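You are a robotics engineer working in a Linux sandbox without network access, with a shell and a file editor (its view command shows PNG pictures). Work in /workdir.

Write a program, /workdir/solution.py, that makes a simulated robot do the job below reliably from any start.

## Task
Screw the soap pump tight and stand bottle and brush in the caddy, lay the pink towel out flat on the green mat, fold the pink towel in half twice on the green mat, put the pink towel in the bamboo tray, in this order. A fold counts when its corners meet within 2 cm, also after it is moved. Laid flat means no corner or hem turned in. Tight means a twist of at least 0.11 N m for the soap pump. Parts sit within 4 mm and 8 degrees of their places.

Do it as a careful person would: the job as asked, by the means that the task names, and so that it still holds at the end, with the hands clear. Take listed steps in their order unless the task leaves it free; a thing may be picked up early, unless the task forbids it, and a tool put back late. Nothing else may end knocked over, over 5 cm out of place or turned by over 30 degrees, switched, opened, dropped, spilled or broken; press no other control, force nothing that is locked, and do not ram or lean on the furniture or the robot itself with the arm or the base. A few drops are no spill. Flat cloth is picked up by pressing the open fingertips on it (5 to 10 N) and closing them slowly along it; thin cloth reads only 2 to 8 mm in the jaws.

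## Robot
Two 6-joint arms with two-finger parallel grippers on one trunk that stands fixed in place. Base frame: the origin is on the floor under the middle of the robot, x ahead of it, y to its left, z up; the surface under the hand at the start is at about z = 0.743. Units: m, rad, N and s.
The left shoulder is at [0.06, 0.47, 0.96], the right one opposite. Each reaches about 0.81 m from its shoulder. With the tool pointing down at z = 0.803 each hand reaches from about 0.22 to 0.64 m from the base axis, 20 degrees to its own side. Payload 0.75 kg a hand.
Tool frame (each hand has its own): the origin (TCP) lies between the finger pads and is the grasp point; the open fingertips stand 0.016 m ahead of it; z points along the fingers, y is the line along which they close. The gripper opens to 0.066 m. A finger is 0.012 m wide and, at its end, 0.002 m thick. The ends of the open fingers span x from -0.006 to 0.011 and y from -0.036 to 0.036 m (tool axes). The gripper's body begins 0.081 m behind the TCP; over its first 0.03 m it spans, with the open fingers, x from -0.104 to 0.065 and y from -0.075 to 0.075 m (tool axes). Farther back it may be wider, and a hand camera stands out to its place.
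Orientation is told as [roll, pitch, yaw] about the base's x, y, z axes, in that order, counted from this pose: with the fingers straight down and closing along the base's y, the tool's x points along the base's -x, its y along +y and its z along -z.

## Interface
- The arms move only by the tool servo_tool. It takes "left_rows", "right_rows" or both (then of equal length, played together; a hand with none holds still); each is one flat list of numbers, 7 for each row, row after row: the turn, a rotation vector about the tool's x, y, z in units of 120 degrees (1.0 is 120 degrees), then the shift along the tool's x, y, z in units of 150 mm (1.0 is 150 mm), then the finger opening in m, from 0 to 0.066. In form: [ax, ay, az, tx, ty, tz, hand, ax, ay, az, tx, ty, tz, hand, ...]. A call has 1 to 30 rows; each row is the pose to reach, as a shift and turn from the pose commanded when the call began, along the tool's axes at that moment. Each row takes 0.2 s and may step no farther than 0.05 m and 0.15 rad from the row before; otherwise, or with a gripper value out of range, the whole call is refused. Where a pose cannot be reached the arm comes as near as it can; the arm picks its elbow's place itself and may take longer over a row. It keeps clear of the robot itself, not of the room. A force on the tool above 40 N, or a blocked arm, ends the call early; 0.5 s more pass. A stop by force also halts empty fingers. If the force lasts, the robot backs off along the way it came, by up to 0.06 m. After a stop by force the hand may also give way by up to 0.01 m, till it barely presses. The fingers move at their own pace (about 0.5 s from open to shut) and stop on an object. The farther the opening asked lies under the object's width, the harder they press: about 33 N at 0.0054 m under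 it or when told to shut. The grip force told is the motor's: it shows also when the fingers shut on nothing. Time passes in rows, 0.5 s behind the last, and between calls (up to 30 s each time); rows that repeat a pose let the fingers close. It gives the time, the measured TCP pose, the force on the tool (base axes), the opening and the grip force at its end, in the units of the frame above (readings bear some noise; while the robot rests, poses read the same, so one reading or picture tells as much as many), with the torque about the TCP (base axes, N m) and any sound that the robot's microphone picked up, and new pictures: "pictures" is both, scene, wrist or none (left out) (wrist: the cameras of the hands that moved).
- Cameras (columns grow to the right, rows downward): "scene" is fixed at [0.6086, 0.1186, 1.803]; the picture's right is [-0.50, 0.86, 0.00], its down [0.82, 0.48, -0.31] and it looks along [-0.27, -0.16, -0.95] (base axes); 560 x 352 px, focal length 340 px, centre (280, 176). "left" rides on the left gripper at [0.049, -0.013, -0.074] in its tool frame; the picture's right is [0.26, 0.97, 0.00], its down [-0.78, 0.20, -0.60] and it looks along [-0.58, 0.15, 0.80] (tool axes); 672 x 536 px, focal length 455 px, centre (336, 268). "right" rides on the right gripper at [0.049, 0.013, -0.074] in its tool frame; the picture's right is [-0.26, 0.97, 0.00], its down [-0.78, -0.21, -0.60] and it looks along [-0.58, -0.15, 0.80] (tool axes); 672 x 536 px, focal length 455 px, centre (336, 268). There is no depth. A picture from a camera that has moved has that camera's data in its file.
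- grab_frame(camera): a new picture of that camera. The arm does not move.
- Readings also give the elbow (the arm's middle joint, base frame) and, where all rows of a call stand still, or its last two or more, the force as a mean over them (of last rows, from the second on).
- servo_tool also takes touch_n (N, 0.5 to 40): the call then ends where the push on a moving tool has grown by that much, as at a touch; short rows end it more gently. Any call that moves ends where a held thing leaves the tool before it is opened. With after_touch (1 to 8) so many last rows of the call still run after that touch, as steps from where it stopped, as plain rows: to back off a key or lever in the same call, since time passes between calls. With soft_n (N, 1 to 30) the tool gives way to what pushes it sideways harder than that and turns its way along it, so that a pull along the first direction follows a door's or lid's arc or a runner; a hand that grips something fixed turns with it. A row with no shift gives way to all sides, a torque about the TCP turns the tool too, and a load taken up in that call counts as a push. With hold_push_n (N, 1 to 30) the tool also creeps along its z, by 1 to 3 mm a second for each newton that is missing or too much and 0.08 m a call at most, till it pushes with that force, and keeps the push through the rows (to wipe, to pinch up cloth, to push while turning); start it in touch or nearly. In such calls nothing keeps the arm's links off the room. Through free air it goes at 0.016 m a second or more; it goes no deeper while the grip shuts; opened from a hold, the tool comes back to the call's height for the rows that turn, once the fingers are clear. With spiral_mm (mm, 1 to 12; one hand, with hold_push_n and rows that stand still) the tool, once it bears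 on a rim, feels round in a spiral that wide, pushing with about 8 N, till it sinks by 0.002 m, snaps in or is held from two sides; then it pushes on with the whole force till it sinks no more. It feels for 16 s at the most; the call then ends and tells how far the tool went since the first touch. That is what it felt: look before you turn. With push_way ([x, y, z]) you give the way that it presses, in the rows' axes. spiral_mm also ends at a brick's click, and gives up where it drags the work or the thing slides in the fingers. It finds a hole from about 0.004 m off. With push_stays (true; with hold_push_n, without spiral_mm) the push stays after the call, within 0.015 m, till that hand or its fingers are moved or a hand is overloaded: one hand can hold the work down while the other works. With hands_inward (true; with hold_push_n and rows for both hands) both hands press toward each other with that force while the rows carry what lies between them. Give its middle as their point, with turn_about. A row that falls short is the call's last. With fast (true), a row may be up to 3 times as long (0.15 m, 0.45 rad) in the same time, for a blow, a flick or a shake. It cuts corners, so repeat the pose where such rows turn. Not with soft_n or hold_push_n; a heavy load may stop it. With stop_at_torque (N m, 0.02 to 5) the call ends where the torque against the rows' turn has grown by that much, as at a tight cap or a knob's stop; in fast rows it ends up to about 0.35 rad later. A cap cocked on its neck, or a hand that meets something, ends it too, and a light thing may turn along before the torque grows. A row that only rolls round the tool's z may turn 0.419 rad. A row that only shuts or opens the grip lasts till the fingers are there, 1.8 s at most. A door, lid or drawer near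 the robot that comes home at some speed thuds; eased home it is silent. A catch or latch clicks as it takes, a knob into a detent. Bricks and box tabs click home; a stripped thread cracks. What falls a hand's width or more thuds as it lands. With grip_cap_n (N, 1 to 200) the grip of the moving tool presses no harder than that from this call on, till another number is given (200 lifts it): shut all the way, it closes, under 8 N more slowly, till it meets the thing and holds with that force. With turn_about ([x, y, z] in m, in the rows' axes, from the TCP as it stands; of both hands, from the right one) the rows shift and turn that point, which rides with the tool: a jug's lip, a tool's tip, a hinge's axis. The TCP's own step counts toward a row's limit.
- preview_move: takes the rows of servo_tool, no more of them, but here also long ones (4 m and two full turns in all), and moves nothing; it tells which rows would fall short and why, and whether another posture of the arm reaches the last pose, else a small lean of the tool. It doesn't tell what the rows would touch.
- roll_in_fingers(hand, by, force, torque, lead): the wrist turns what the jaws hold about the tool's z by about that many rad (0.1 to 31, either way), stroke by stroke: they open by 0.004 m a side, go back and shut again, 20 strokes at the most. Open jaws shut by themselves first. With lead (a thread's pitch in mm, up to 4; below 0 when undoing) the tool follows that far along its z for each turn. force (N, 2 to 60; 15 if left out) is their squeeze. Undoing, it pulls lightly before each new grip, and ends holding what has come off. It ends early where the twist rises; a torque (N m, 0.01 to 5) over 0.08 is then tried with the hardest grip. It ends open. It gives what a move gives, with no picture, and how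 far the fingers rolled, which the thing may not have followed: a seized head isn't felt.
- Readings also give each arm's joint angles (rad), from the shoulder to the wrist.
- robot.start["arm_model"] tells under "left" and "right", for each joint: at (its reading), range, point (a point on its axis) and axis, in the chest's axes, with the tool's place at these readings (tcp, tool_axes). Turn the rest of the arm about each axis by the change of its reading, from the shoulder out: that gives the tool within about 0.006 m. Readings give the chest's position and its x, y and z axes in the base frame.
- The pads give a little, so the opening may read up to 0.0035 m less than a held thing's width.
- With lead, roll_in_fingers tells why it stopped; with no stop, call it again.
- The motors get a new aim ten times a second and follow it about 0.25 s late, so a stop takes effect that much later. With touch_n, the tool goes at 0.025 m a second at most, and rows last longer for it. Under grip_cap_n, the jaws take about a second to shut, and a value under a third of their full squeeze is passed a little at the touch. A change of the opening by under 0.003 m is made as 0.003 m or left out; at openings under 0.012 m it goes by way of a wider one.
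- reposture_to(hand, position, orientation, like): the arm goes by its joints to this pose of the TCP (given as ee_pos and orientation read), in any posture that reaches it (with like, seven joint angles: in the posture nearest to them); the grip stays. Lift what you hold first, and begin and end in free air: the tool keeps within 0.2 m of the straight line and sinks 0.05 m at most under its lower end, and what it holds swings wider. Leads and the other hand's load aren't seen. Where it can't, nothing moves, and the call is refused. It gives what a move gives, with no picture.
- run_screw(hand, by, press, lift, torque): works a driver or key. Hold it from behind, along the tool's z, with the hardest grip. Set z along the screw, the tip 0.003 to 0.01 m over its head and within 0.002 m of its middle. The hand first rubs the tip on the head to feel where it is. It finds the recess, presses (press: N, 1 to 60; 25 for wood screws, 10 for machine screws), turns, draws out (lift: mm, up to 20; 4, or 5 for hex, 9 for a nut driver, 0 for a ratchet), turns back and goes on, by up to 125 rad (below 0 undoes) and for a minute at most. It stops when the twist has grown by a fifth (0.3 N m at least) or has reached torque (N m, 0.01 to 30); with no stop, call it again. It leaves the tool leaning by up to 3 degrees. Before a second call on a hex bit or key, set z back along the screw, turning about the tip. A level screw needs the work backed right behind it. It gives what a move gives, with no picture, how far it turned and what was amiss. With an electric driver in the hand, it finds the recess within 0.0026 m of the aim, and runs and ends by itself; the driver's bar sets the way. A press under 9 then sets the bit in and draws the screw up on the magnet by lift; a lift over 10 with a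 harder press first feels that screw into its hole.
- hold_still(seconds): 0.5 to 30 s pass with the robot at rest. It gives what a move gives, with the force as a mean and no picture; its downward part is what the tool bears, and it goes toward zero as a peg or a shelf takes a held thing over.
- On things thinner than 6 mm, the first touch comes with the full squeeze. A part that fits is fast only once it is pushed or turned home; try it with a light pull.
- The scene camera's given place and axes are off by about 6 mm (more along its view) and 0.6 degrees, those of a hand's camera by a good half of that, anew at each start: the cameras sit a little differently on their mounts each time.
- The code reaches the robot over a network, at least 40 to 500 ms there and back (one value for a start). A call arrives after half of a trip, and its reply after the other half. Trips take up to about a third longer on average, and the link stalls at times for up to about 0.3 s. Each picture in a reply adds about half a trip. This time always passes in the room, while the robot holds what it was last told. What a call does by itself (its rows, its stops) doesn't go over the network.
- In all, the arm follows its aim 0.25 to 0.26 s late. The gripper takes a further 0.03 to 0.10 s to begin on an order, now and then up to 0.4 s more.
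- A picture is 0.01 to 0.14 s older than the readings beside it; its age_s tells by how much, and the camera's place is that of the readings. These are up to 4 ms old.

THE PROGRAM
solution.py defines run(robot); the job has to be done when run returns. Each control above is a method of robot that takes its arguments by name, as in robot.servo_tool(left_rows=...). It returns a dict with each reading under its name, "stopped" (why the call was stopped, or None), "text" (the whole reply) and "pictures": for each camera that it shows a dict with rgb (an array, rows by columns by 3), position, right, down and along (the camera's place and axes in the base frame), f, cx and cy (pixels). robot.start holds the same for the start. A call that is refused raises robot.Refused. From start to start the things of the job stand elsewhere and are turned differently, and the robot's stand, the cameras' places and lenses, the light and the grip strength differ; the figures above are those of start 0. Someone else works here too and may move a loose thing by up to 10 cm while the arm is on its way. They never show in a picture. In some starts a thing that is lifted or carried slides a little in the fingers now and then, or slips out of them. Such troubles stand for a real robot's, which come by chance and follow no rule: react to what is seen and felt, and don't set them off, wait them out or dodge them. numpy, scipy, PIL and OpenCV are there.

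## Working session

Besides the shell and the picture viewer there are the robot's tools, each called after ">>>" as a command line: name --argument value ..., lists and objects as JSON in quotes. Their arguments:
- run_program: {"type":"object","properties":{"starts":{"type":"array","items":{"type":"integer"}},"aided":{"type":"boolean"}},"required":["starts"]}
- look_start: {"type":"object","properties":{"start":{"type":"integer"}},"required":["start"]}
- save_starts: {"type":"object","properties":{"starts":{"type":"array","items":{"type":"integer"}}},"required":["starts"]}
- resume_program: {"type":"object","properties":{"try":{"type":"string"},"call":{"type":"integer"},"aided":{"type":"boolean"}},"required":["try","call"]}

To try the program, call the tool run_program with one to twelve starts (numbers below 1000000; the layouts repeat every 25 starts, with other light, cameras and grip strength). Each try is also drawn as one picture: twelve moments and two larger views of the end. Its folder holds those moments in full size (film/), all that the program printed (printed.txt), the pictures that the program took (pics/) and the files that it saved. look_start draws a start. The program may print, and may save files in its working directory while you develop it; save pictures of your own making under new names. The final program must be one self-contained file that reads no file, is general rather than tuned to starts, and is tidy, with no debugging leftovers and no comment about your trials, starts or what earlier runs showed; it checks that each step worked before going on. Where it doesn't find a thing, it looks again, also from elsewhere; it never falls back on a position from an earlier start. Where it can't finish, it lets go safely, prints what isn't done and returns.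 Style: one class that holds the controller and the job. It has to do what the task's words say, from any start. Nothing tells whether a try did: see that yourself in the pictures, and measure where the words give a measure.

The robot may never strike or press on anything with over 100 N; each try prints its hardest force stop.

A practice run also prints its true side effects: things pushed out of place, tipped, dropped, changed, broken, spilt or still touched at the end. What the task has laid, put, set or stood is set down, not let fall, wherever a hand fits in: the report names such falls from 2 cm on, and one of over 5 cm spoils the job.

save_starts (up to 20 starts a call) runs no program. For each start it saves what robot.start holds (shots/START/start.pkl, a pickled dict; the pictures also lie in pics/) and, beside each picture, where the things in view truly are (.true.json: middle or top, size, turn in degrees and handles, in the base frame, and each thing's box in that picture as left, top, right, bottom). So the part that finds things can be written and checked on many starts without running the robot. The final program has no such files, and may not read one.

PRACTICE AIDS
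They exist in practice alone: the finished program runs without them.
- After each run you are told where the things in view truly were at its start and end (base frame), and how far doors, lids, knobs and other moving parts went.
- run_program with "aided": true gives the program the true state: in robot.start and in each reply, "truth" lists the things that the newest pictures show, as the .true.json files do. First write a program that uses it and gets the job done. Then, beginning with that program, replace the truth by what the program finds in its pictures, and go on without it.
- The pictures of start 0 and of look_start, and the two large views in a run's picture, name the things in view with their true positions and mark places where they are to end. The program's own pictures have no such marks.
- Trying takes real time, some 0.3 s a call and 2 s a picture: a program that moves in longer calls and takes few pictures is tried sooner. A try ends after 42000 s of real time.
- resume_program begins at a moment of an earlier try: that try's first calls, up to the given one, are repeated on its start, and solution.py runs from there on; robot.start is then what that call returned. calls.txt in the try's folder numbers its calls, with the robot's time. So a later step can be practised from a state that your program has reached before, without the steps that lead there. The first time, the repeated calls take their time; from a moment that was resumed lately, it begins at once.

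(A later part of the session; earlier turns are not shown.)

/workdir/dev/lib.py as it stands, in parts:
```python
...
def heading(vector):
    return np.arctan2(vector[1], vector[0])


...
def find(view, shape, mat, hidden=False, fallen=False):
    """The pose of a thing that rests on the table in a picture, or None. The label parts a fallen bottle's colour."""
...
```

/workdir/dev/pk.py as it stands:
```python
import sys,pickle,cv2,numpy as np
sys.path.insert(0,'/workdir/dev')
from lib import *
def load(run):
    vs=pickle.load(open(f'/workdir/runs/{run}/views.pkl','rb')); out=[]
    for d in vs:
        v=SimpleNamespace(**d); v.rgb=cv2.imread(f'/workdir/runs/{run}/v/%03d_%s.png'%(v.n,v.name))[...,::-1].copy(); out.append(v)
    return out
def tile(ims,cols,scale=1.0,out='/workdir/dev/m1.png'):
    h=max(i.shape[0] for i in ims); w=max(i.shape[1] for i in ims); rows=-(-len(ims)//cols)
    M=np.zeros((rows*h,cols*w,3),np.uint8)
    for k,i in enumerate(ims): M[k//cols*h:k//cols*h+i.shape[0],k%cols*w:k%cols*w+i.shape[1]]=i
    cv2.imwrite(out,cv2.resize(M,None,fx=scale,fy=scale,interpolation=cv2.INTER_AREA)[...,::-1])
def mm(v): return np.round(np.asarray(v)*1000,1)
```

```bash
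cd /workdir/dev; cat src/b_things.py
```

```text
# ---------------------------------------------------------------- the small things in pictures

def lathed(*rings, middle=(0.0, 0.0)):
    """Points of a convex round body, from rings of (radius, height) in millimetres."""
    around = np.array([level(angle) for angle in np.linspace(0, 2 * np.pi, 24, endpoint=False)])
    return np.vstack([radius * around + [*middle, height] for radius, height in rings]) / 1000


def rounded_box(half_x, half_y, radius, bottom, top, x=0.0):
    return np.vstack([lathed((radius, bottom), (radius, top), middle=(x + i * (half_x - radius), k * (half_y - radius)))
                      for i in (-1, 1) for k in (-1, 1)])


def black(bright, red, blue):
    neutral = (np.abs(red) < 0.14) & (np.abs(red + blue - 0.04) < 0.2)
    return [neutral & (bright < limit) for limit in (0.3, 0.4, 0.5, 0.62, 0.76, 0.92)]


def slate(bright, red, blue):
    neutral = (np.abs(red) < 0.16) & (np.abs(red + blue - 0.06) < 0.18)
    return [neutral & (bright * np.exp(4 * (red - blue)) < limit) for limit in (0.36, 0.45, 0.55, 0.66, 0.78, 0.92)]


def amber(bright, red, blue):
    return [(red - blue > 2 * limit) & (red > limit) & (blue < -0.03) & (bright < 0.9) for limit in (0.13, 0.2, 0.28)]


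def wooden(bright, red, blue):
    return [(red - blue > limit) & (red > 0.08) & (red < 0.34) & (red + blue < 0) & (bright > 0.45) for limit in (0.3, 0.42)]


def bamboo(bright, red, blue):
    return [(red - blue > limit) & (red > 0.05) & (red + blue < 0.05) & (bright > 0.15) for limit in (0.3, 0.42, 0.54)]


def resting(height, tilt, roll, count, period=2 * np.pi):
    """The poses in which a thing can rest on the table, turned in so many steps."""
    return [(height * UP, about_z(period * k / count) @ about_y(tilt) @ about_z(roll)) for k in range(count)]


def shape_of(name, parts, masks, contrast, poses, columns, width=0.0, bulk=(), holes=(), cover=(), waist=()):
    """A thing as convex parts, with how its colour stands out, and the poses in which it rests (and may fall).

    Columns (middle, radius) enclose it; bulk is more of it in other colours; cover may hide the parts.
    While it lies, it is gripped at its waist (place along its axis, width)."""
    return SimpleNamespace(name=name, parts=parts, masks=masks, contrast=contrast, poses=poses, columns=columns,
                           width=width, bulk=list(bulk), holes=holes, cover=list(cover), waist=waist,
                           middle=np.vstack(parts).mean(0))


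FOOT, LABEL = lathed((25, 0), (25, 35)), lathed((27, 33), (27, 74))
SHOULDER = lathed((25, 69), (25, 78), (22.8, 85.5), (17.2, 90.5), (12, 94))
BOTTLE = shape_of("soap bottle", [SHOULDER, lathed((10, 90), (10, 108))], amber, [0.8, -1, -0.2],
                  [resting(0, 0, 0, 1), resting(0.025, np.pi / 2, 0, 30)],
                  [([0, 0, 0.025], 0.026), ([0, 0, 0.068], 0.026), ([0, 0, 0.096], 0.013)], 0.049,
                  [lathed((26, 0), (26, 85), (12, 108))], waist=(0.055, 0.049))
DISPENSER = shape_of("soap bottle with its pump", [SHOULDER], amber, BOTTLE.contrast, BOTTLE.poses,
                     BOTTLE.columns + [([0, 0, 0.112], 0.028)], 0.031, BOTTLE.bulk + [lathed((17, 90), (17, 140))],
                     cover=[lathed((17, 93), (17, 116), (11, 138))], waist=(0.06, 0.049))
BRUSH = shape_of("brush", [lathed((18.5, 22), (18.5, 34)), lathed((8, 36), (13.5, 48), (15, 56), (13.4, 62), (7, 66))],
                 wooden, [1, 0, -1], [resting(0, 0, 0, 1), resting(0.019, np.pi / 2, 0, 24)],
                 [([0, 0, 0.018], 0.02), ([0, 0, 0.047], 0.02)], 0.029, [lathed((20, 0), (20, 34))], waist=(0.028, 0.037))
PUMP = shape_of("soap pump", [lathed((15.7, 0), (15.7, 17), (13.5, 21)), lathed((4.5, 20), (4.5, 36)),
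                              lathed((9.7, 33.7), (9.7, 42.8)), rounded_box(13.4, 3, 1, 36.8, 41.8, 13.4)],
                black, [0, -1, 0], [resting(0, 0, 0, 12) + resting(0.0195, 1.79, 1.32, 18) + resting(0.0195, 1.79, -1.32, 18)],
                [([0, 0, 0.012], 0.02), ([0.012, 0, 0.035], 0.016)], 0.031, waist=(0.012, 0.031))
ROUND_PUMP = shape_of("pump without its nozzle", PUMP.parts[:-1], black, PUMP.contrast, [], [])
CADDY = shape_of("caddy", [rounded_box(68, 34, 12, 0, 34)], slate, [-2.2, 0, 1.2], [resting(0, 0, 0, 15, np.pi)],
                 [([x, 0, -0.004], 0.04) for x in (-0.036, 0, 0.036)],
                 holes=[lathed((26, 33.5), middle=(30, 0)), lathed((20, 33.5), middle=(-36, 0))])
IN_HOLE = [lathed((26.5, 30), (26.5, 93), (17, 102), (17, 124), (11, 146), middle=(30, 0))]
FILLED = shape_of("caddy with the bottle", CADDY.parts, slate, CADDY.contrast, [resting(0, 0, 0, 30)],
                  CADDY.columns + [([0.03, 0, 0.12], 0.028)], bulk=IN_HOLE, holes=CADDY.holes[1:], cover=IN_HOLE)
TRAY = shape_of("tray", [rounded_box(145, 105, 4, 0, 22)], bamboo, [1, 0, -1], [resting(0, 0, 0, 36, np.pi)], [])
SHAPES = {shape.name: shape for shape in (CADDY, FILLED, BOTTLE, DISPENSER, BRUSH, PUMP, TRAY)}
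HOLES = {DISPENSER.name: np.array([0.030, 0, 0.034]), BRUSH.name: np.array([-0.036, 0, 0.034])}
NECK = np.array([0, 0, 0.108])
SCREWED = np.array([0, 0, 0.096])   # the pump's lower rim over the bottle's foot
COLLAR_GRIP = 0.0215        # of the TCP over the pump's lower rim
# How far a fit may stray from a pose (shift and turn): seen from afar, from close by, and in the fingers.
ON_TABLE = np.array([0.008, 0.008, 0.0008, 0.003, 0.003, 0.2])
CLOSE_BY = np.array([0.008, 0.008, 0.004, 0.003, 0.003, 0.1])
IN_HAND = np.array([0.003, 0.003, 0.003, 0.006, 0.006, 0.06])


def placed(pose, points):
    return pose[0] + points @ pose[1].T


def in_frame(frame, pose):
    return (pose[0] - frame[0]) @ frame[1], frame[1].T @ pose[1]


def compose(frame, pose):
    return placed(frame, pose[0]), frame[1] @ pose[1]


def alike(first, second, distance, angle):
    return norm(first[0] - second[0]) < distance and norm(turn_of(first[1].T @ second[1])) < angle


def stands(pose):
    return pose[1][2, 2] > 0.7


def standing_spot(shape):
    return BOTTLE_SPOT if shape.masks is amber else STANDING_SPOT


def lying_height(shape):
    return shape.poses[-1][-1][0][2]


def parts_in_view(shape, pose):
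    """The parts that show in a thing's own colour, and those that cover them. A lying bottle shows its foot too."""
    if shape.masks is amber and not stands(pose):
        return shape.parts + [FOOT], shape.cover + [LABEL]
    return shape.parts, shape.cover


def gripper_points(opening):
    """Points on the fingers, the body and the camera of a gripper (tool axes)."""
    fingers = [[x, side * (opening / 2 + y), TIP - h] for h in np.arange(0, 0.095, 0.012) for side in (1, -1)
               for x in (-0.003 - 0.37 * h, 0.009 + 0.2 * h) for y in (0, 0.002 + 0.42 * h)]
    body = [[x, y, z] for x in np.linspace(-0.104, 0.065, 8) for y in np.linspace(-0.075, 0.075, 7) for z in (-0.081, -0.13)]
    return np.array(fingers + body + [[x, y, -0.062] for x in (0.04, 0.065) for y in (-0.03, 0, 0.03)])


def hulls(view, parts):
    """For each convex part, the points that make its outline in a picture, and their pixels."""
    for part in parts:
        pixels = project(view, part).astype(np.float32)
        order = cv2.convexHull(pixels, returnPoints=False)[:, 0]
        yield part[order], pixels[order]


def silhouette(view, parts):
    mask = np.zeros(view.rgb.shape[:2], np.uint8)
    for _, pixels in hulls(view, parts):
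        cv2.fillConvexPoly(mask, np.int32(np.clip(pixels, -2000, 2000) * 8), 1, shift=3)
    return mask > 0


def contour(view, parts):
    """Points along the outline of a body, and the outward direction of each in the picture."""
    shapes, points, normals = list(hulls(view, parts)), [], []
    for corners, pixels in shapes:
        corners, pixels = np.vstack([corners, corners[:1]]), np.vstack([pixels, pixels[:1]])
        steps = np.diff(pixels, axis=0)
        marks = np.r_[0, np.cumsum(norm(steps))]
        along = np.arange(0.5, marks[-1], max(2.5, marks[-1] / 120))
        edge = np.searchsorted(marks, along) - 1
        spots = corners[edge] + (corners[edge + 1] - corners[edge]) * ((along - marks[edge]) / norm(steps)[edge])[:, None]
        outward = unit(steps[edge])[:, ::-1] * [1, -1]
        free = [all(cv2.pointPolygonTest(hull, tuple(pixel), False) < 0 for _, hull in shapes)
                for pixel in project(view, spots) + 2 * outward]
        points.append(spots[free])
        normals.append(outward[free])
    return np.vstack(points), np.vstack(normals)


def fit_outline(view, shape, pose, spread, hidden=False, reach=0.008):
    """Moves a shape's pose until its outline lies on the edges in a picture.

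    Returns the pose and the share of the visible outline that met an edge."""
    image = np.log(cv2.GaussianBlur(view.rgb.astype(np.float32), (0, 0), 0.8) + 8) @ np.float32(shape.contrast)
    parts, cover = parts_in_view(shape, pose)
    hidden = (finger_mask(view) | hidden | silhouette(view, [placed(pose, part) for part in cover])).astype(np.float32)
    centre, axes, change = placed(pose, shape.middle), pose[1], np.zeros(6)

    def moved(x):
        turned = turn(x[3:]) @ axes
        return centre + x[:3] - turned @ shape.middle, turned

    for reach in np.maximum(np.array([reach, reach / 2, 0.002, 0.001]) * view.f / norm(centre - view.position), 2):
        groups = [parts] + [[hole] for hole in shape.holes]
        points, normals = map(np.vstack, zip(*(contour(view, [placed(pose, part) for part in group]) for group in groups)))
        pixels, steps = project(view, points), np.arange(-reach - 1, reach + 1.1, 0.5)
        across = pixels[:, None] + normals[:, None] * steps[:, None]
        fall = -(np.gradient(sample(image, across), axis=1) * (sample(hidden, across) == 0))[:, 1:-1]
        visible = within(image, pixels, 4) & (sample(hidden, pixels) == 0)
        good = visible & (fall.max(1) > 0.015)
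        found = pixels + normals * (steps[1] + 0.5 * peak_places(fall))[:, None]
        local = (points - pose[0]) @ pose[1]

        def misfit(x):
            return np.sum((project(view, placed(moved(x), local)) - found) * normals, 1)[good]

        def robust(x):
            values = 3 * misfit(x) / reach
            return np.r_[5 * x / spread, np.sign(values) * reach / 3 * np.sqrt(np.log1p(values ** 2))]

        change = least_squares(robust, change, x_scale=spread, max_nfev=12).x
        pose = moved(change)
    return pose, np.sum(np.abs(misfit(change)) < reach) / max(visible.sum(), 0.3 * len(points))


def ground_height(mat, point):
    return MAT_Z if np.all(np.abs(((point - at_height(mat, 0)) @ about_z(mat[2]))[:2]) < MAT_HALF) else TABLE_Z


def centroid(mask):
    moments = cv2.moments(mask.view(np.uint8), True)
    return np.array([moments["m10"], moments["m01"]]) / max(moments["m00"], 1)


def showing(view, shape, pose):
    """The pixels in which a thing shows its own colour."""
    parts, cover = (silhouette(view, [placed(pose, part) for part in group]) for group in parts_in_view(shape, pose))
    return parts & ~cover


def match_blob(view, shape, poses, blob, visible, mat):
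    """These resting poses, moved so that a thing's silhouette lies on a blob, each after its overlap with it."""
    pixel, area, options = centroid(blob), np.count_nonzero(blob), []
    middle = np.vstack(parts_in_view(shape, poses[0])[0]).mean(0)
    for origin, axes in poses:
        height = placed((origin, axes), middle)[2]
        height += ground_height(mat, on_plane(view, pixel, TABLE_Z + height))
        spot = on_plane(view, pixel, height)
        drawn = showing(view, shape, (spot - axes @ middle, axes)) & visible
        on_table = 0.2 < spot[0] < 0.84 and (-0.6 if shape is TRAY else -0.27) < spot[1] < 0.62
        if not (on_table and 0.4 < np.count_nonzero(drawn) / area < 2.5):
            break
        pose = on_plane(view, 2 * pixel - centroid(drawn), height) - axes @ middle, axes
        drawn = showing(view, shape, pose) & visible
        options.append((np.count_nonzero(drawn & blob) / np.count_nonzero(drawn | blob), pose))
    return options


def best_matches(matches, least):
    """The four matches that overlap most, among those that differ from each other."""
    chosen = []
    for overlap, pose in sorted(matches, key=lambda match: -match[0]):
        if overlap > least and len(chosen) < 4 and not any(alike(pose, other, 0.004, 0.4) for _, other in chosen):
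            chosen.append((overlap, pose))
    return chosen


def find(view, shape, mat, hidden=False, fallen=False):
    """The pose of a thing that rests on the table in a picture, or None. The label parts a fallen bottle's colour."""
    visible, options = ~(finger_mask(view) | hidden), []
    bright, red, blue = colours(view.rgb, view.white, 0.7)
    for poses in shape.poses[:1 + fallen]:
        parted, matches = shape.masks is amber and not stands(poses[0]), []
        for mask in shape.masks(bright, red, blue):
            found = map(silhouette_of, blobs(opened(mask & visible, 3 if view.name == "scene" else 5), 25)[:12])
            found = [blob for blob in found if shape.masks is not amber or np.median(red[blob]) > 0.3]
            joined = (np.any(pieces, 0) for count in (2, 3) for pieces in combinations(found[:4], count))
            for blob in joined if parted else found:
                matches += match_blob(view, shape, poses, blob, visible, mat)
        options += best_matches(matches, 0.45 if parted else 0.55)
    if shape is CADDY:
        options += [(overlap, (pose[0], pose[1] @ about_z(np.pi))) for overlap, pose in options]
    fits = [(overlap, *fit_outline(view, shape, pose, ON_TABLE, hidden)) for overlap, pose in options]
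    _, pose, quality = max(fits, key=lambda fit: fit[0] + 2 * fit[2], default=(0, None, 0))
    find.fits = fits  #dev
    return pose if quality > 0.6 else None


def silhouette_of(blob):
    return cv2.fillPoly(np.zeros(blob.shape, np.uint8), [np.int32(outline(blob))], 1) > 0


def facing_nozzle(view, foot):
    """The axes of an upright pump, from where the colour of its head reaches out beyond its round parts."""
    foot = fit_outline(view, ROUND_PUMP, (foot, np.eye(3)), CLOSE_BY / 2, reach=0.004)[0][0]
    bright, red, blue = colours(view.rgb, view.white)
    image = np.dstack([np.log(bright), 4 * red, 4 * blue])
    difference = image - np.median(sample(image, project(view, foot + lathed((5, 42.8)))), 0)
    body = silhouette(view, [foot + part * [1.13, 1.13, 1] for part in ROUND_PUMP.parts + [lathed((15.7, -4), (15.7, 0))]])
    likeness = np.clip(0.6 - norm(np.maximum(difference, [0, -9, -9])), -0.1, 0.3) * ~(finger_mask(view) | body)
    frames = [about_z(angle) for angle in np.radians(np.arange(0, 360, 8))]
    scores = [likeness[silhouette(view, [placed((foot, axes), PUMP.parts[-1])])].sum() for axes in frames]
    return frames[np.argmax(gaussian_filter1d(scores, 1.0, mode="wrap"))]
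```

```bash
cd /workdir/runs; sed -n 80,96p 029_start408/log.txt | cut -c1-330; echo; for s in 403 409; do echo == $s; grep -n "RETRY\|FAILED\|TOPPLE\|NONE\|state" 029_start$s/log.txt | cut -c1-220 | head -40; done; cat ../dev/exp/all2.py
```

```text
[252.2] IN soap bottle with its pump
[255.0]   see caddy with the bottle [288.0, 319.8, 738.6] tilt 0 err [-3.0, -0.2, -1.4] q 0.97 
[256.4]   see brush [232.2, 407.1, 740.0] tilt 0 err [-2.8, -0.9, 0.0] q 0.00 
[261.6]   see brush [231.9, 408.9, 740.0] tilt 0 err [-3.1, 0.9, 0.0] q 0.97 
[262.6]   see brush [231.8, 409.2, 740.0] tilt 0 err [-3.2, 1.1, 0.0] q 0.97 
[265.1] left 5 at [233.9 410.5 813.3] err [ 2.5  2.5 11.9] F [0.6, 0.7, 6.9] w 49.9 out of reach
[265.1]   see brush [231.6, 409.0, 743.8] tilt 0 err [-3.4, 1.0, 3.8] q 0.98 
[265.1] RETRY RuntimeError('the brush is not between the fingers') ['stand_in_caddy', 'stand_in_caddy', 'take', 'close_on']
[265.1] TOWEL [[625, -350, 743], [683, -265, 743], [605, -134, 743], [667, -306, 811]] 0.18 0.824 tips [[233, 410, 796], [275, -581, 1072]] [49.9, 65.9]
[274.0]   see caddy with the bottle [287.3, 320.4, 738.6] tilt 0 err [-3.7, 0.4, -1.4] q 0.98 
[275.4]   see brush [231.6, 407.5, 740.0] tilt 0 err [-3.4, -0.5, 0.0] q 0.00 
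[280.6]   see brush [231.9, 409.0, 740.0] tilt 0 err [-3.1, 1.0, 0.0] q 0.95 
[281.5]   see brush [231.9, 409.4, 740.0] tilt 0 err [-3.1, 1.4, 0.0] q 0.97 
[283.9] left 5 at [232.5 410.7 815.9] err [ 1.1  2.4 14.5] F [0.8, 1.7, 6.1] w 49.9 out of reach
[283.9]   see brush [231.5, 409.0, 743.7] tilt 0 err [-3.5, 1.0, 3.7] q 0.99 
[283.9] RETRY RuntimeError('the brush is not between the fingers') ['stand_in_caddy', 'stand_in_caddy', 'take', 'close_on']
[283.9] TOWEL [[625, -350, 743], [683, -265, 743], [605, -134, 743], [667, -306, 811]] 0.18 0.824 tips [[232, 410, 799], [274, -581, 1072]] [49.9, 65.9]

== 403
20:[118.6]   see soap pump NONE
38:[167.8] state on time 167.8
59:[234.2] state tight time 234.2
61:[246.2] TOPPLED [[0.328, -0.045, 0.768], 90, -172.0]
62:[246.2] RETRY RuntimeError('toppled') ['stand_in_caddy', 'topple']
65:[255.6]   see soap bottle with its pump NONE
67:[264.4]   see soap bottle with its pump NONE
68:[267.0]   see soap bottle with its pump NONE
69:[268.4]   see soap bottle with its pump NONE
70:[270.4]   see soap bottle with its pump NONE
71:[272.0]   see soap bottle with its pump NONE
72:[273.8]   see soap bottle with its pump NONE
73:[275.4]   see soap bottle with its pump NONE
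74:[277.1]   see soap bottle with its pump NONE
75:[278.8]   see soap bottle with its pump NONE
76:[278.8] RETRY RuntimeError('the soap bottle with its pump was not found') ['stand_in_caddy', 'stand_in_caddy', 'set_upright', 'locate']
79:[285.4]   see soap bottle with its pump NONE
81:[294.0]   see soap bottle with its pump NONE
82:[296.9]   see soap bottle with its pump NONE
83:[298.2]   see soap bottle with its pump NONE
84:[300.1]   see soap bottle with its pump NONE
85:[301.7]   see soap bottle with its pump NONE
86:[303.5]   see soap bottle with its pump NONE
87:[305.0]   see soap bottle with its pump NONE
88:[306.8]   see soap bottle with its pump NONE
89:[308.4]   see soap bottle with its pump NONE
90:[308.4] RETRY RuntimeError('the soap bottle with its pump was not found') ['stand_in_caddy', 'stand_in_caddy', 'set_upright', 'locate']
93:[315.0]   see soap bottle with its pump NONE
95:[324.2]   see soap bottle with its pump NONE
96:[327.2]   see soap bottle with its pump NONE
97:[328.8]   see soap bottle with its pump NONE
98:[330.8]   see soap bottle with its pump NONE
99:[332.4]   see soap bottle with its pump NONE
100:[334.1]   see soap bottle with its pump NONE
101:[335.7]   see soap bottle with its pump NONE
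102:[337.6]   see soap bottle with its pump NONE
103:[339.2]   see soap bottle with its pump NONE
104:[339.2] RETRY RuntimeError('the soap bottle with its pump was not found') ['stand_in_caddy', 'stand_in_caddy', 'set_upright', 'locate']
106:[340.9] FAILED 4 attempts have failed
122:[395.4] RETRY RuntimeError('the towel slipped from the fingers') ['put_towel_away', 'put_towel_away', 'spread_and_fold', 'spread_towel', 'shake_out', 'lay_down', 'carry_cloth']
== 409
35:[190.9] state on time 190.9
56:[272.4] state tight time 272.4
58:[286.8] TOPPLED [[0.384, 0.055, 0.768], 90, -67.0]
59:[286.8] RETRY RuntimeError('toppled') ['stand_in_caddy', 'topple']
67:[331.5]   see soap bottle with its pump NONE
68:[335.7]   see soap bottle with its pump NONE
69:[339.2]   see soap bottle with its pump NONE
70:[341.4]   see soap bottle with its pump NONE
71:[344.2]   see soap bottle with its pump NONE
72:[346.6]   see soap bottle with its pump NONE
73:[349.2]   see soap bottle with its pump NONE
74:[351.6]   see soap bottle with its pump NONE
75:[354.4]   see soap bottle with its pump NONE
76:[356.9]   see soap bottle with its pump NONE
77:[356.9] RETRY RuntimeError('the soap bottle with its pump was not found') ['stand_in_caddy', 'stand_in_caddy', 'set_upright', 'locate']
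80:[365.8]   see soap bottle with its pump NONE
81:[370.0]   see soap bottle with its pump NONE
82:[373.7]   see soap bottle with its pump NONE
83:[375.9]   see soap bottle with its pump NONE
84:[378.9]   see soap bottle with its pump NONE
85:[381.3]   see soap bottle with its pump NONE
86:[384.1]   see soap bottle with its pump NONE
87:[386.7]   see soap bottle with its pump NONE
88:[389.4]   see soap bottle with its pump NONE
89:[392.1]   see soap bottle with its pump NONE
90:[392.1] RETRY RuntimeError('the soap bottle with its pump was not found') ['stand_in_caddy', 'stand_in_caddy', 'set_upright', 'locate']
93:[401.0]   see soap bottle with its pump NONE
94:[405.4]   see soap bottle with its pump NONE
95:[409.0]   see soap bottle with its pump NONE
96:[411.2]   see soap bottle with its pump NONE
97:[414.0]   see soap bottle with its pump NONE
98:[416.4]   see soap bottle with its pump NONE
99:[419.0]   see soap bottle with its pump NONE
100:[421.5]   see soap bottle with its pump NONE
101:[424.3]   see soap bottle with its pump NONE
102:[427.0]   see soap bottle with its pump NONE
103:[427.0] RETRY RuntimeError('the soap bottle with its pump was not found') ['stand_in_caddy', 'stand_in_caddy', 'set_upright', 'locate']
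105:[430.1] FAILED 4 attempts have failed
182:[830.5] RETRY RuntimeError('the left hand cannot reach [0.32  0.166 0.743]') ['put_towel_away', 'put_towel_away', 'spread_and_fold', 'spread_towel', 'lay_again', 'lift_edge', 'edge_grip', 'pinch_axes']
197:[878.9] RETRY RuntimeError('the left hand cannot reach [0.312 0.155 0.743]') ['put_towel_away', 'put_towel_away', 'spread_and_fold', 'spread_towel', 'lay_again', 'lift_edge', 'edge_grip', 'pinch_axes']
class P(Dev):
    pushed=False; twists=0
    def topple(self,shape,h):
        self.pushed=True; self.locate(shape); foot=self.things[shape.name][0]; cols=self.columns(shape); opts=[]
        for a in np.radians(np.arange(0,360,20)+self.variant*7):
            w=level(a); land=foot+.07*w; start=foot-.05*w+h*UP; end=foot+.02*w+h*UP
            try: axes=self.reaching('left',end,self.reaching('left',start,tool_axes(self.outward('left',foot))))
            except RuntimeError: continue
            if all(self.has_room(p-axes@FINGERTIP,axes,.01,shape,.005) for p in (start,end)) and .3<land[0]<.62 and land[1]<.45:
                opts.append((min(.07,(norm(cols[:,:2]-land[:2])-cols[:,3]).min())+.001*np.sin(a*3+self.variant),start,end,axes))
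        if not opts: self.say('NOPUSH'); return
        _,start,end,axes=max(opts,key=lambda o:o[0])
        self.travel('left',start-axes@FINGERTIP,axes,.014); self.move('left',end-axes@FINGERTIP,step=.01); self.rise('left'); self.robot.hold_still(seconds=1.5)
        self.look('scene'); self.say('TOPPLED',self.true_pose(shape) and [self.true_pose(shape)[k] for k in ('centre','tilt','yaw')])
        raise RuntimeError('toppled')
    def twist(self):
        t=super().twist(); self.twists+=1
        if self.variant%6==3 and self.twists==4: raise RuntimeError('interrupted')
        return t
    def stand_in_caddy(self,shape,caddy):
        if not self.pushed and self.variant%6==1: self.topple(DISPENSER,.1)
        if not self.pushed and self.variant%6==2 and shape is BRUSH: self.topple(BRUSH,.048)
        super().stand_in_caddy(shape,caddy); self.say('IN',shape.name)
    def put_towel_away(self):
        super().put_towel_away(); self.say('SUCCESS'); raise RuntimeError('again')
def run(robot):
    j=P(robot); j.cap=9000
    try:
        j.calibrate()
        try: j.fill_caddy(); j.say('FILLED')
        except RuntimeError as e: j.say('FAILED',e); j.stand_down()
        j.steps_done=3
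        j.persist(j.drop_towel,j.put_towel_away,attempts=10)
    except TimeUp: j.say('TIMEUP')
```

```bash
cd /workdir/runs; grep -n " 265\.\| 264\.\| 263\." 029_start408/calls.txt | cut -c1-400; head -3 029_start408/calls.txt | cut -c1-300; grep -h "out of reach" */log.txt | cut -c1-200 | awk '{print}' | tail -40; grep -l "out of reach" */log.txt | wc -l; cat /tmp/b.py
```

```text
226:226 263.5 s servo_tool
227:227 265.1 s servo_tool
228:228 265.2 s grab_frame
229:229 265.4 s grab_frame
1 0.8 s reposture_to
2 1.6 s reposture_to
3 2.5 s servo_tool
[423.6] right 2 at [ 250.9 -161.5  770.8] err [-3.6  2.5 10.8] F [1.4, 1.7, 4.1] w 57.8 out of reach
[255.6] right 25 at [ 527.  -321.6  971.7] err [ 255.6  263.8 -106.8] F [2.5, -2.0, -4.6] w 65.4 out of reach
[ 87.6] left 14 at [313.   56.5 821.1] err [ 3.9 23.9 -9.9] F [5.6, -7.3, -7.0] w 47.6 out of reach
[262.4] right 25 at [ 526.3 -351.6  992.2] err [ 226.  -296.    52.2] F [0.7, 2.3, 3.2] w 65.9 out of reach
[315.1] left 4 at [328.1 448.6 826.1] err [ -3.5 -11.5   3.5] F [0.1, 1.4, 1.9] w 54.0 out of reach
[325.3] left 4 at [326.7 454.1 826.2] err [-5.3 -7.1  3.7] F [1.8, 1.1, 5.5] w 54.0 out of reach
[344.6] left 4 at [329.2 454.2 828.1] err [-3.2 -6.9  5.5] F [1.6, 1.7, 5.6] w 54.0 out of reach
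[379.2] left 4 at [327.1 453.7 827. ] err [-4.8 -7.5  4.4] F [1.5, 2.1, 5.8] w 54.0 out of reach
[390.1] left 4 at [324.9 454.4 825.8] err [-7.  -7.   3.2] F [-0.4, 2.2, 4.2] w 54.0 out of reach
[401.0] left 4 at [327.1 451.5 826.5] err [-4.8 -9.6  3.9] F [1.3, 1.8, 3.8] w 54.0 out of reach
[412.0] left 4 at [327.7 449.6 825.9] err [ -3.8 -12.1   3.4] F [-0.7, 1.7, 2.7] w 54.0 out of reach
[428.4] left 4 at [326.3 450.9 827.9] err [-4.8 -9.2  5.3] F [1.0, 3.1, 4.9] w 54.0 out of reach
[439.0] left 4 at [328.3 452.9 826.7] err [-3.3 -8.7  4.1] F [1.8, 1.3, 3.6] w 54.0 out of reach
[449.5] left 4 at [326.6 453.4 825.2] err [-5.5 -7.6  2.7] F [2.0, 0.5, 5.4] w 54.0 out of reach
[459.9] left 4 at [325.9 450.6 826.9] err [ -6.  -10.6   4.3] F [2.1, 0.7, 5.4] w 54.0 out of reach
[470.4] left 4 at [326.5 453.2 826.1] err [-4.9 -7.1  3.5] F [1.5, 1.7, 5.3] w 54.0 out of reach
[827.7] right 17 at [ 413.2 -120.3  945.7] err [122.  -78.  -80.9] F [7.6, 6.2, -2.3] w 65.9 out of reach
[814.7] left 17 at [419.3 116.2 960.1] err [114.4  77.4 -81.9] F [8.5, -6.6, -2.5] w 66.0 out of reach
[484.3] left 2 at [267.3 156.1 769.2] err [1.3 0.4 9.2] F [0.6, -3.5, 5.2] w 58.6 out of reach
[484.3] right 2 at [ 248.2 -221.4  771.7] err [-1.7  1.3 11.7] F [1.4, 1.4, 5.3] w 57.9 out of reach
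[485.6] left 12 at [269.7 156.3 763.1] err [-25.2   1.8  -4.6] F [-6.6, 7.8, 8.7] w 51.5 out of reach
[485.6] right 12 at [ 247.8 -222.3  769.9] err [-31.    1.6  -0.3] F [-1.3, -2.3, 3.8] w 52.0 out of reach
[1292.9] left 2 at [251.5 129.7 774.6] err [-2.1 -3.4 14.6] F [1.5, -2.4, 4.1] w 57.8 out of reach
[1292.9] right 2 at [ 270.4 -219.6  768.2] err [ 6.1 -5.7  8.2] F [0.6, 2.0, 4.3] w 57.9 out of reach
[1294.3] left 12 at [251.5 130.7 773.6] err [-31.   -3.3   0.5] F [-0.4, -1.0, 4.0] w 51.8 out of reach
[1294.3] right 12 at [ 268.9 -213.8  763.8] err [-24.3  -0.7  -2.9] F [-4.1, -7.4, 5.3] w 52.0 out of reach
[1346.8] left 16 at [400.  102.9 996.8] err [104.6  61.8 -90.7] F [9.0, -6.7, -1.7] w 65.9 out of reach
[265.1] left 5 at [233.9 410.5 813.3] err [ 2.5  2.5 11.9] F [0.6, 0.7, 6.9] w 49.9 out of reach
[283.9] left 5 at [232.5 410.7 815.9] err [ 1.1  2.4 14.5] F [0.8, 1.7, 6.1] w 49.9 out of reach
[302.4] left 4 at [231.8 412.1 819.7] err [ 0.5  4.  18.3] F [1.0, 0.9, 6.7] w 49.9 out of reach
[321.1] left 5 at [232.2 412.1 817.8] err [ 0.7  4.2 16.4] F [0.8, 1.0, 5.6] w 49.9 out of reach
[395.3] left 6 at [222.8 137.3 828.1] err [-6.2  6.5 49.8] F [0.8, -1.9, 3.7] w 58.0 out of reach
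[395.3] right 6 at [ 211.3 -220.2  846.5] err [ 0.7  0.3 66.5] F [0.1, 2.1, 5.5] w 58.0 out of reach
[396.1] left 11 at [221.4 137.7 822.2] err [-7.7  6.9 62.2] F [1.8, -1.2, 5.0] w 58.0 out of reach
[396.1] right 11 at [ 210.8 -220.9  837.5] err [ 0.3 -0.4 75.7] F [1.3, 1.3, 5.6] w 58.0 out of reach
[426.9] left 6 at [224.1 133.5 834.4] err [-7.3  1.  56.2] F [1.6, -1.2, 3.6] w 58.0 out of reach
[426.9] right 6 at [ 204.1 -218.5  856.1] err [-3.5  1.7 76. ] F [0.8, 0.8, 5.1] w 57.7 out of reach
[427.7] left 12 at [225.7 137.4 819.7] err [-5.7  4.9 59.7] F [-0.6, -2.4, 3.7] w 58.0 out of reach
[427.7] right 12 at [ 204.9 -219.4  849.3] err [-2.7  0.8 87.4] F [0.9, 2.3, 4.7] w 57.7 out of reach
[201.0] right 24 at [ 507.7 -365.5  947.8] err [ 236.4  220.  -130.6] F [1.7, -2.6, -5.9] w 65.8 out of reach
47
import sys; sys.path.insert(0,"/workdir/dev")
from pk import *
run=sys.argv[1]; ns=[int(a) for a in sys.argv[2].split(',')]; cols=int(sys.argv[3]) if len(sys.argv)>3 else 3; sc=float(sys.argv[4]) if len(sys.argv)>4 else .8
vs=load(run); ims=[]
for n in ns:
    v=vs[n]; im=v.rgb.copy()
    if v.name=='scene':
        c=project(v,np.array([.39,-.08,.78])); x,y=int(c[0]),int(c[1]); im=cv2.resize(im[max(y-107,0):y+107,max(x-134,0):x+134],None,fx=2.5,fy=2.5,interpolation=cv2.INTER_CUBIC)
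    cv2.putText(im,f'{run} t{v.t:.0f} {v.name} n{v.n}',(5,20),0,.7,(255,255,0),2); ims.append(im)
tile(ims,cols,sc)
```

```bash
cd /workdir/dev; python3 - <<'E'
import pickle,numpy as np
V=pickle.load(open('/workdir/runs/029_start408/views.pkl','rb'))
for v in V:
    if 255<v['t']<266: print(v['n'],v['name'],v['t'],np.round(v['pose']['left'][0],3),np.round(v['pose']['left'][1],2).tolist())
for s in (403,409):
  V=pickle.load(open('/workdir/runs/029_start%d/views.pkl'%s,'rb'))
  for v in V:
    if (245<v['t']<280 if s==403 else 286<v['t']<345): print(s,v['n'],v['name'],v['t'],[ (t['centre'],t['tilt'],t['yaw']) for t in v['truth'] or [] if t['name']=='soap bottle'])
E
sed -n 58,68p ../runs/029_start409/log.txt | cut -c1-250
```

```text
58 left 256.4 [0.232 0.408 1.   ] [[-0.74, 0.32, -0.59], [0.35, 0.93, 0.07], [0.57, -0.16, -0.81]]
59 left 261.6 [0.24  0.429 0.86 ] [[0.34, 0.94, -0.06], [0.92, -0.35, -0.2], [-0.21, 0.01, -0.98]]
60 left 262.6 [0.236 0.418 0.849] [[0.35, 0.94, -0.07], [0.92, -0.35, -0.19], [-0.2, -0.0, -0.98]]
61 left 265.1 [0.234 0.411 0.813] [[0.35, 0.93, -0.07], [0.91, -0.36, -0.19], [-0.21, 0.0, -0.98]]
62 scene 265.1 [0.234 0.411 0.813] [[0.35, 0.93, -0.07], [0.91, -0.36, -0.19], [-0.21, 0.0, -0.98]]
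403 47 scene 246.2 [([0.328, -0.045, 0.768], 90, -172.0)]
403 48 scene 246.2 [([0.328, -0.045, 0.768], 90, -172.0)]
403 49 left 252.8 [([0.328, -0.045, 0.768], 90, -172.0)]
403 50 left 255.6 [([0.328, -0.045, 0.768], 90, -172.0)]
403 51 scene 260.0 [([0.328, -0.045, 0.768], 90, -172.0)]
403 52 left 264.4 [([0.328, -0.045, 0.768], 90, -172.0)]
403 53 left 267.0 [([0.328, -0.045, 0.768], 90, -172.0)]
403 54 left 268.4 [([0.328, -0.045, 0.768], 90, -172.0)]
403 55 left 270.4 [([0.328, -0.045, 0.768], 90, -172.0)]
403 56 left 272.0 [([0.328, -0.045, 0.768], 90, -172.0)]
403 57 left 273.8 [([0.328, -0.045, 0.768], 90, -172.0)]
403 58 left 275.4 [([0.328, -0.045, 0.768], 90, -172.0)]
403 59 left 277.1 [([0.328, -0.045, 0.768], 90, -172.0)]
403 60 left 278.8 [([0.328, -0.045, 0.768], 90, -172.0)]
403 61 scene 278.8 [([0.328, -0.045, 0.768], 90, -172.0)]
409 44 scene 286.8 [([0.384, 0.055, 0.768], 90, -67.0)]
409 45 scene 286.8 [([0.384, 0.055, 0.768], 90, -67.0)]
409 46 left 295.7 [([0.384, 0.055, 0.768], 90, -67.0)]
409 47 left 299.3 [([0.384, 0.055, 0.768], 90, -67.0)]
409 48 left 305.3 [([0.384, 0.055, 0.768], 90, -67.0)]
409 49 left 307.1 [([0.384, 0.055, 0.768], 90, -67.0)]
409 50 left 310.9 [([0.384, 0.055, 0.768], 90, -67.0)]
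409 51 left 331.5 [([0.347, 0.18, 0.768], 90, -136.0)]
409 52 scene 335.7 [([0.347, 0.18, 0.768], 90, -136.0)]
409 53 left 339.2 [([0.347, 0.18, 0.768], 90, -136.0)]
409 54 left 341.4 [([0.347, 0.18, 0.768], 90, -136.0)]
409 55 left 344.2 [([0.347, 0.18, 0.768], 90, -136.0)]
[286.8] TOPPLED [[0.384, 0.055, 0.768], 90, -67.0]
[286.8] RETRY RuntimeError('toppled') ['stand_in_caddy', 'topple']
[286.8] TOWEL [[622, -346, 743], [662, -252, 743], [585, -125, 743], [643, -320, 799]] 0.21 0.812 tips [[329, 37, 940], [272, -583, 1067]] [13.7, 65.7]
[295.7]   see caddy [291.5, 360.2, 739.8] tilt 0 err [-2.5, -1.8, -0.2] q 0.00 
[299.3]   see soap bottle with its pump [335.2, 34.6, 768.0] tilt 90 err [0.1, 2.4, -0.0] q 0.00 
[305.3]   see soap bottle with its pump [333.1, 34.0, 768.0] tilt 90 err [-1.6, 1.0, -0.0] q 0.49 
[307.1]   see soap bottle with its pump [332.3, 34.3, 768.0] tilt 90 err [-2.2, 0.9, -0.0] q 0.42 
[310.9]   see soap bottle with its pump [330.2, 32.7, 768.8] tilt 90 err [-4.1, -1.1, 0.8] q 0.35 
[315.7] grip soap bottle with its pump 47.5 [63.6  0.4  6. ]
[331.5]   see soap bottle with its pump NONE
[335.7]   see soap bottle with its pump NONE
```

```bash
cd /workdir/dev; python3 /tmp/b.py 029_start403 50,51,58,59 2 0.8; cp m1.png m2.png; python3 /tmp/b.py 029_start409 47,50,51,52 2 0.8; cp m1.png m3.png;  python3 /tmp/b.py 029_start408 58,61,62 3 0.8
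```

```text
(no output)
```

View /workdir/dev/m2.png

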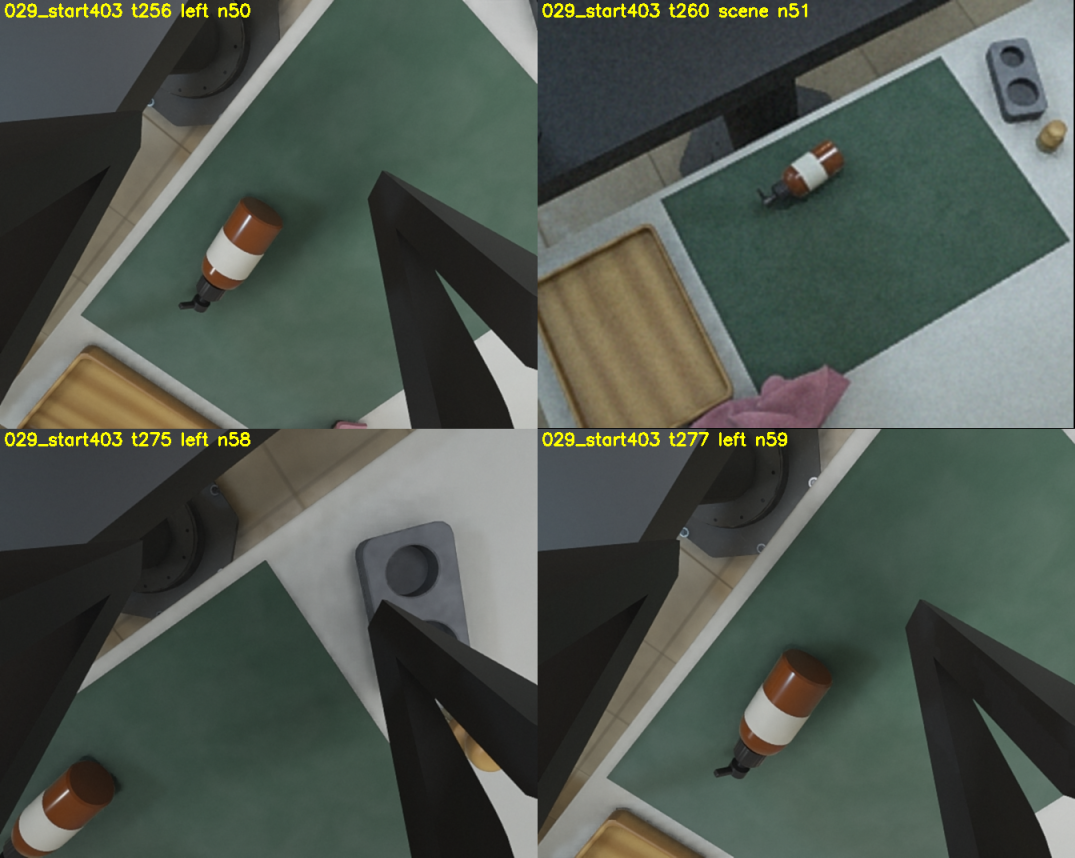

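View /workdir/dev/m3.png

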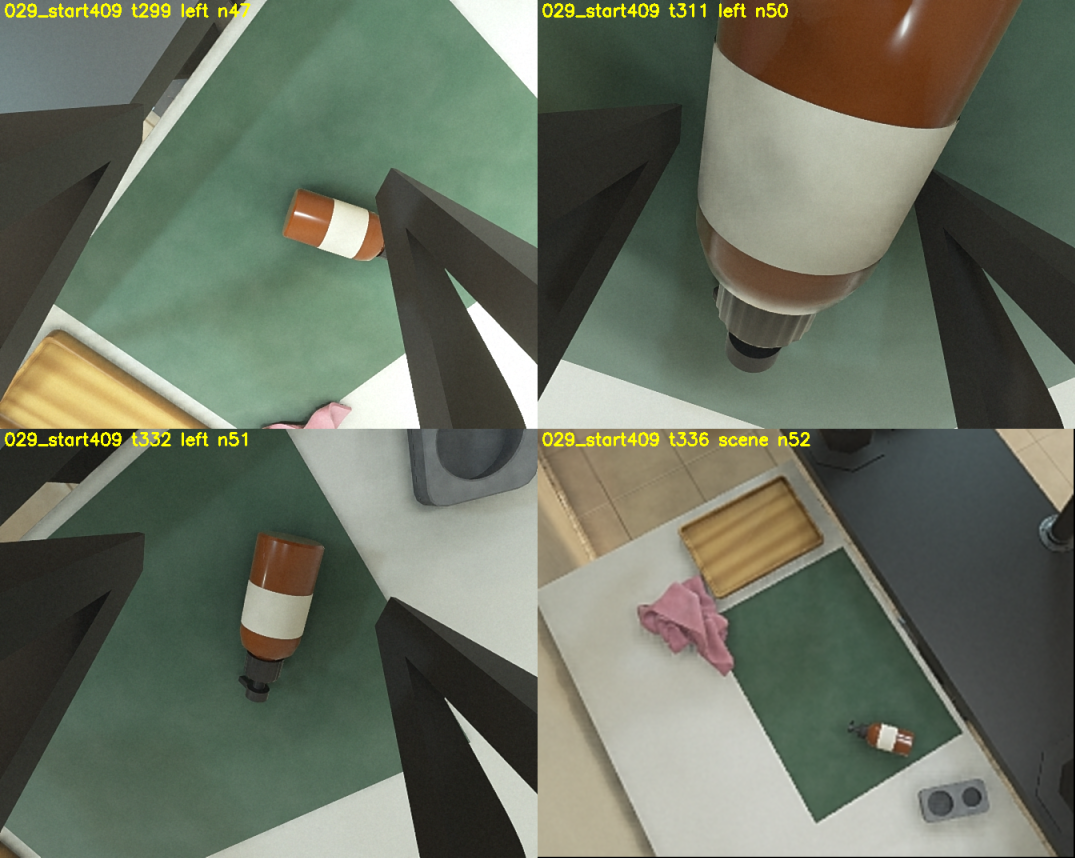

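View /workdir/dev/m1.png

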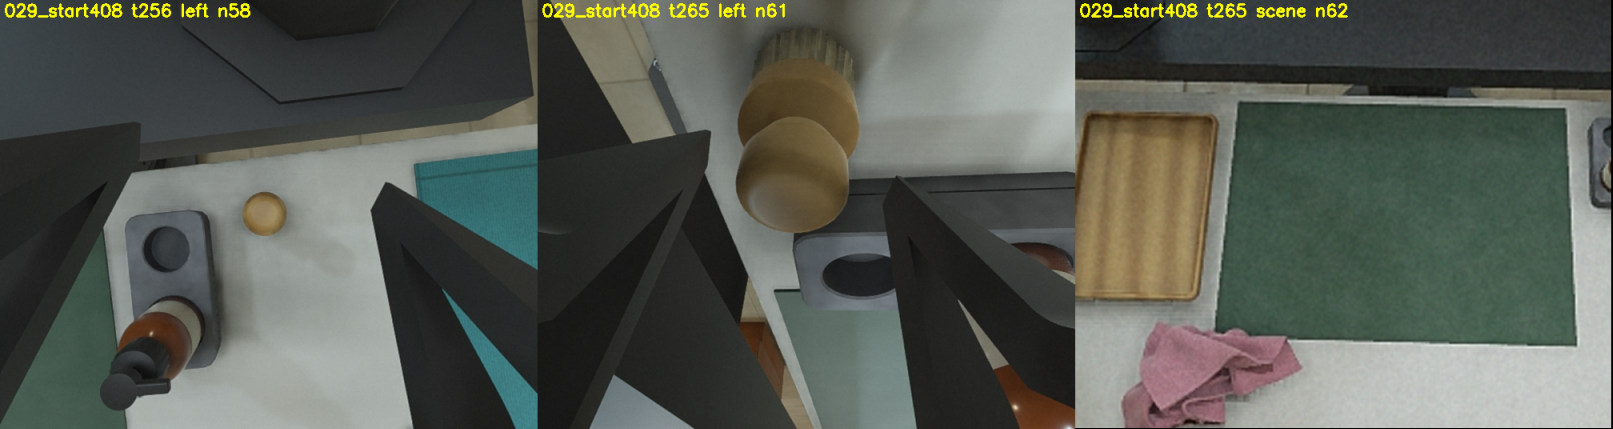

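```bash
cd /workdir; grep -l "preview" dev/exp/* runs/*/log.txt runs/*/printed.txt runs/*/calls.txt 2>/dev/null | head; grep -h -i "out of reach\|fall short\|own body\|robot itself" runs/*/printed.txt | cut -c1-500 | sort | uniq | head -20; sed -n 1,20p dev/src/j_motion.py | head -0; grep -n "def solve" -A22 dev/src/j_motion.py
```

```text
runs/006_start1/calls.txt
[ 56.9 r 142] left 8 at [138.2 440.3 939. ] err [22.8  8.6 32.5] F [7.7, -1.5, 3.7] w 66.0 out of reach
[ 58.5 r 146] left 2 at [136.1 438.2 937.2] err [20.7  6.5 30.7] F [6.5, 3.7, 4.6] w 66.0 out of reach
[ 58.6 r 149] left 8 at [145.1 443.  939.6] err [27.4  8.  34.1] F [9.0, -0.1, 1.2] w 66.0 out of reach
[ 60.3 r 153] left 2 at [144.7 442.5 939.3] err [27.   7.5 33.7] F [5.6, 2.1, 1.8] w 66.0 out of reach
[ 70.1 r 169] left 7 at [150.7 424.  924.3] err [ 9.9 -2.  13.1] F [8.7, -3.4, 1.9] w 66.1 out of reach
[ 72.2 r 173] left 9 at [140.4 460.1 942.8] err [25.7 16.4 37. ] F [8.7, 1.1, 2.9] w 66.0 out of reach
[ 72.4 r 174] left 1 at [150.  425.5 924.2] err [ 9.2 -0.4 13. ] F [7.8, -1.0, 2.1] w 66.1 out of reach
[ 74.3 r 178] left 2 at [139.2 459.8 942.6] err [24.4 16.1 36.7] F [4.2, 2.1, -0.8] w 66.0 out of reach
51:    def solve(self, hand, position, axes, near=None, margin=0.11):
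52-        arm = self.arm[hand]
53-        return inverse(arm.links, position, axes, arm.goal if near is None else near, margin)
54-
55-    def posture(self, hand, position, axes):
56-        """The joint angles for a pose with the wrist bent the usual way."""
57-        joints = self.solve(hand, position, axes, PARK_POSTURE)
58-        if joints is None:
59-            raise RuntimeError(f"the {hand} hand cannot reach {np.round(position, 3)}")
60-        return joints
61-
62-    def outward(self, hand, point):
63-        return heading(point - self.arm[hand].links.shoulder)
64-
65-    def within_reach(self, hand, position, axes):
66-        links = self.arm[hand].links
67-        slack = links.upper + links.fore - norm(position - links.hand * axes[:, 2] - links.shoulder)
68-        return slack > 0.015 and self.solve(hand, position, axes) is not None
69-
70-    # ------------------------------------------------------------ moving
71-
72-    def line(self, hand, position, axes=None, step=0.035, start=None):
73-        """Joint angles along a straight line to a pose."""
```

```bash
cd /workdir/dev; cat pk.py; cat > /tmp/f9.py <<'E'
import sys; sys.path.insert(0,"/workdir/dev")
from pk import *
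import lib
for run,ns in (('029_start403',(50,51,58,59)),('029_start409',(47,51,52))):
    vs=load(run)
    for n in ns:
        v=vs[n]; p=lib.find(v,lib.DISPENSER,v.mat,False,True)
        print(run,n,v.name,p is not None,[(round(o,2),round(q,2),mm(pp[0]).tolist(),round(pp[1][2,2],1),round(np.degrees(heading(pp[1][:,2])))) for o,pp,q in lib.find.fits])
E
python3 /tmp/f9.py
```

```text
import sys,pickle,cv2,numpy as np
sys.path.insert(0,'/workdir/dev')
from lib import *
def load(run):
    vs=pickle.load(open(f'/workdir/runs/{run}/views.pkl','rb')); out=[]
    for d in vs:
        v=SimpleNamespace(**d); v.rgb=cv2.imread(f'/workdir/runs/{run}/v/%03d_%s.png'%(v.n,v.name))[...,::-1].copy(); out.append(v)
    return out
def tile(ims,cols,scale=1.0,out='/workdir/dev/m1.png'):
    h=max(i.shape[0] for i in ims); w=max(i.shape[1] for i in ims); rows=-(-len(ims)//cols)
    M=np.zeros((rows*h,cols*w,3),np.uint8)
    for k,i in enumerate(ims): M[k//cols*h:k//cols*h+i.shape[0],k%cols*w:k%cols*w+i.shape[1]]=i
    cv2.imwrite(out,cv2.resize(M,None,fx=scale,fy=scale,interpolation=cv2.INTER_AREA)[...,::-1])
def mm(v): return np.round(np.asarray(v)*1000,1)
029_start403 50 left False [(np.float64(0.56), np.float64(0.39), [323.0, -5.4, 768.0], np.float64(0.0), -95), (np.float64(0.54), np.float64(0.54), [320.5, -7.9, 768.0], np.float64(0.0), -75), (np.float64(0.52), np.float64(0.43), [324.2, 4.4, 768.0], np.float64(0.0), -105), (np.float64(0.51), np.float64(0.26), [316.9, -9.5, 768.0], np.float64(0.0), -48)]
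029_start403 51 scene True [(np.float64(0.48), np.float64(0.8), [328.4, -13.6, 768.0], np.float64(-0.0), 131), (np.float64(0.47), np.float64(0.53), [327.4, -17.3, 768.0], np.float64(-0.0), 119), (np.float64(0.45), np.float64(0.8), [327.4, -77.4, 768.0], np.float64(-0.0), 97)]
029_start403 58 left False []
029_start403 59 left False []
029_start409 47 left True [(np.float64(0.62), np.float64(0.87), [335.2, 34.6, 768.0], np.float64(0.0), 25), (np.float64(0.6), np.float64(0.84), [335.3, 33.9, 768.0], np.float64(0.0), 28), (np.float64(0.54), np.float64(0.71), [336.5, 37.4, 768.0], np.float64(-0.0), 15), (np.float64(0.5), np.float64(0.4), [334.6, 28.8, 768.0], np.float64(0.0), 41)]
029_start409 51 left False []
029_start409 52 scene False []
```

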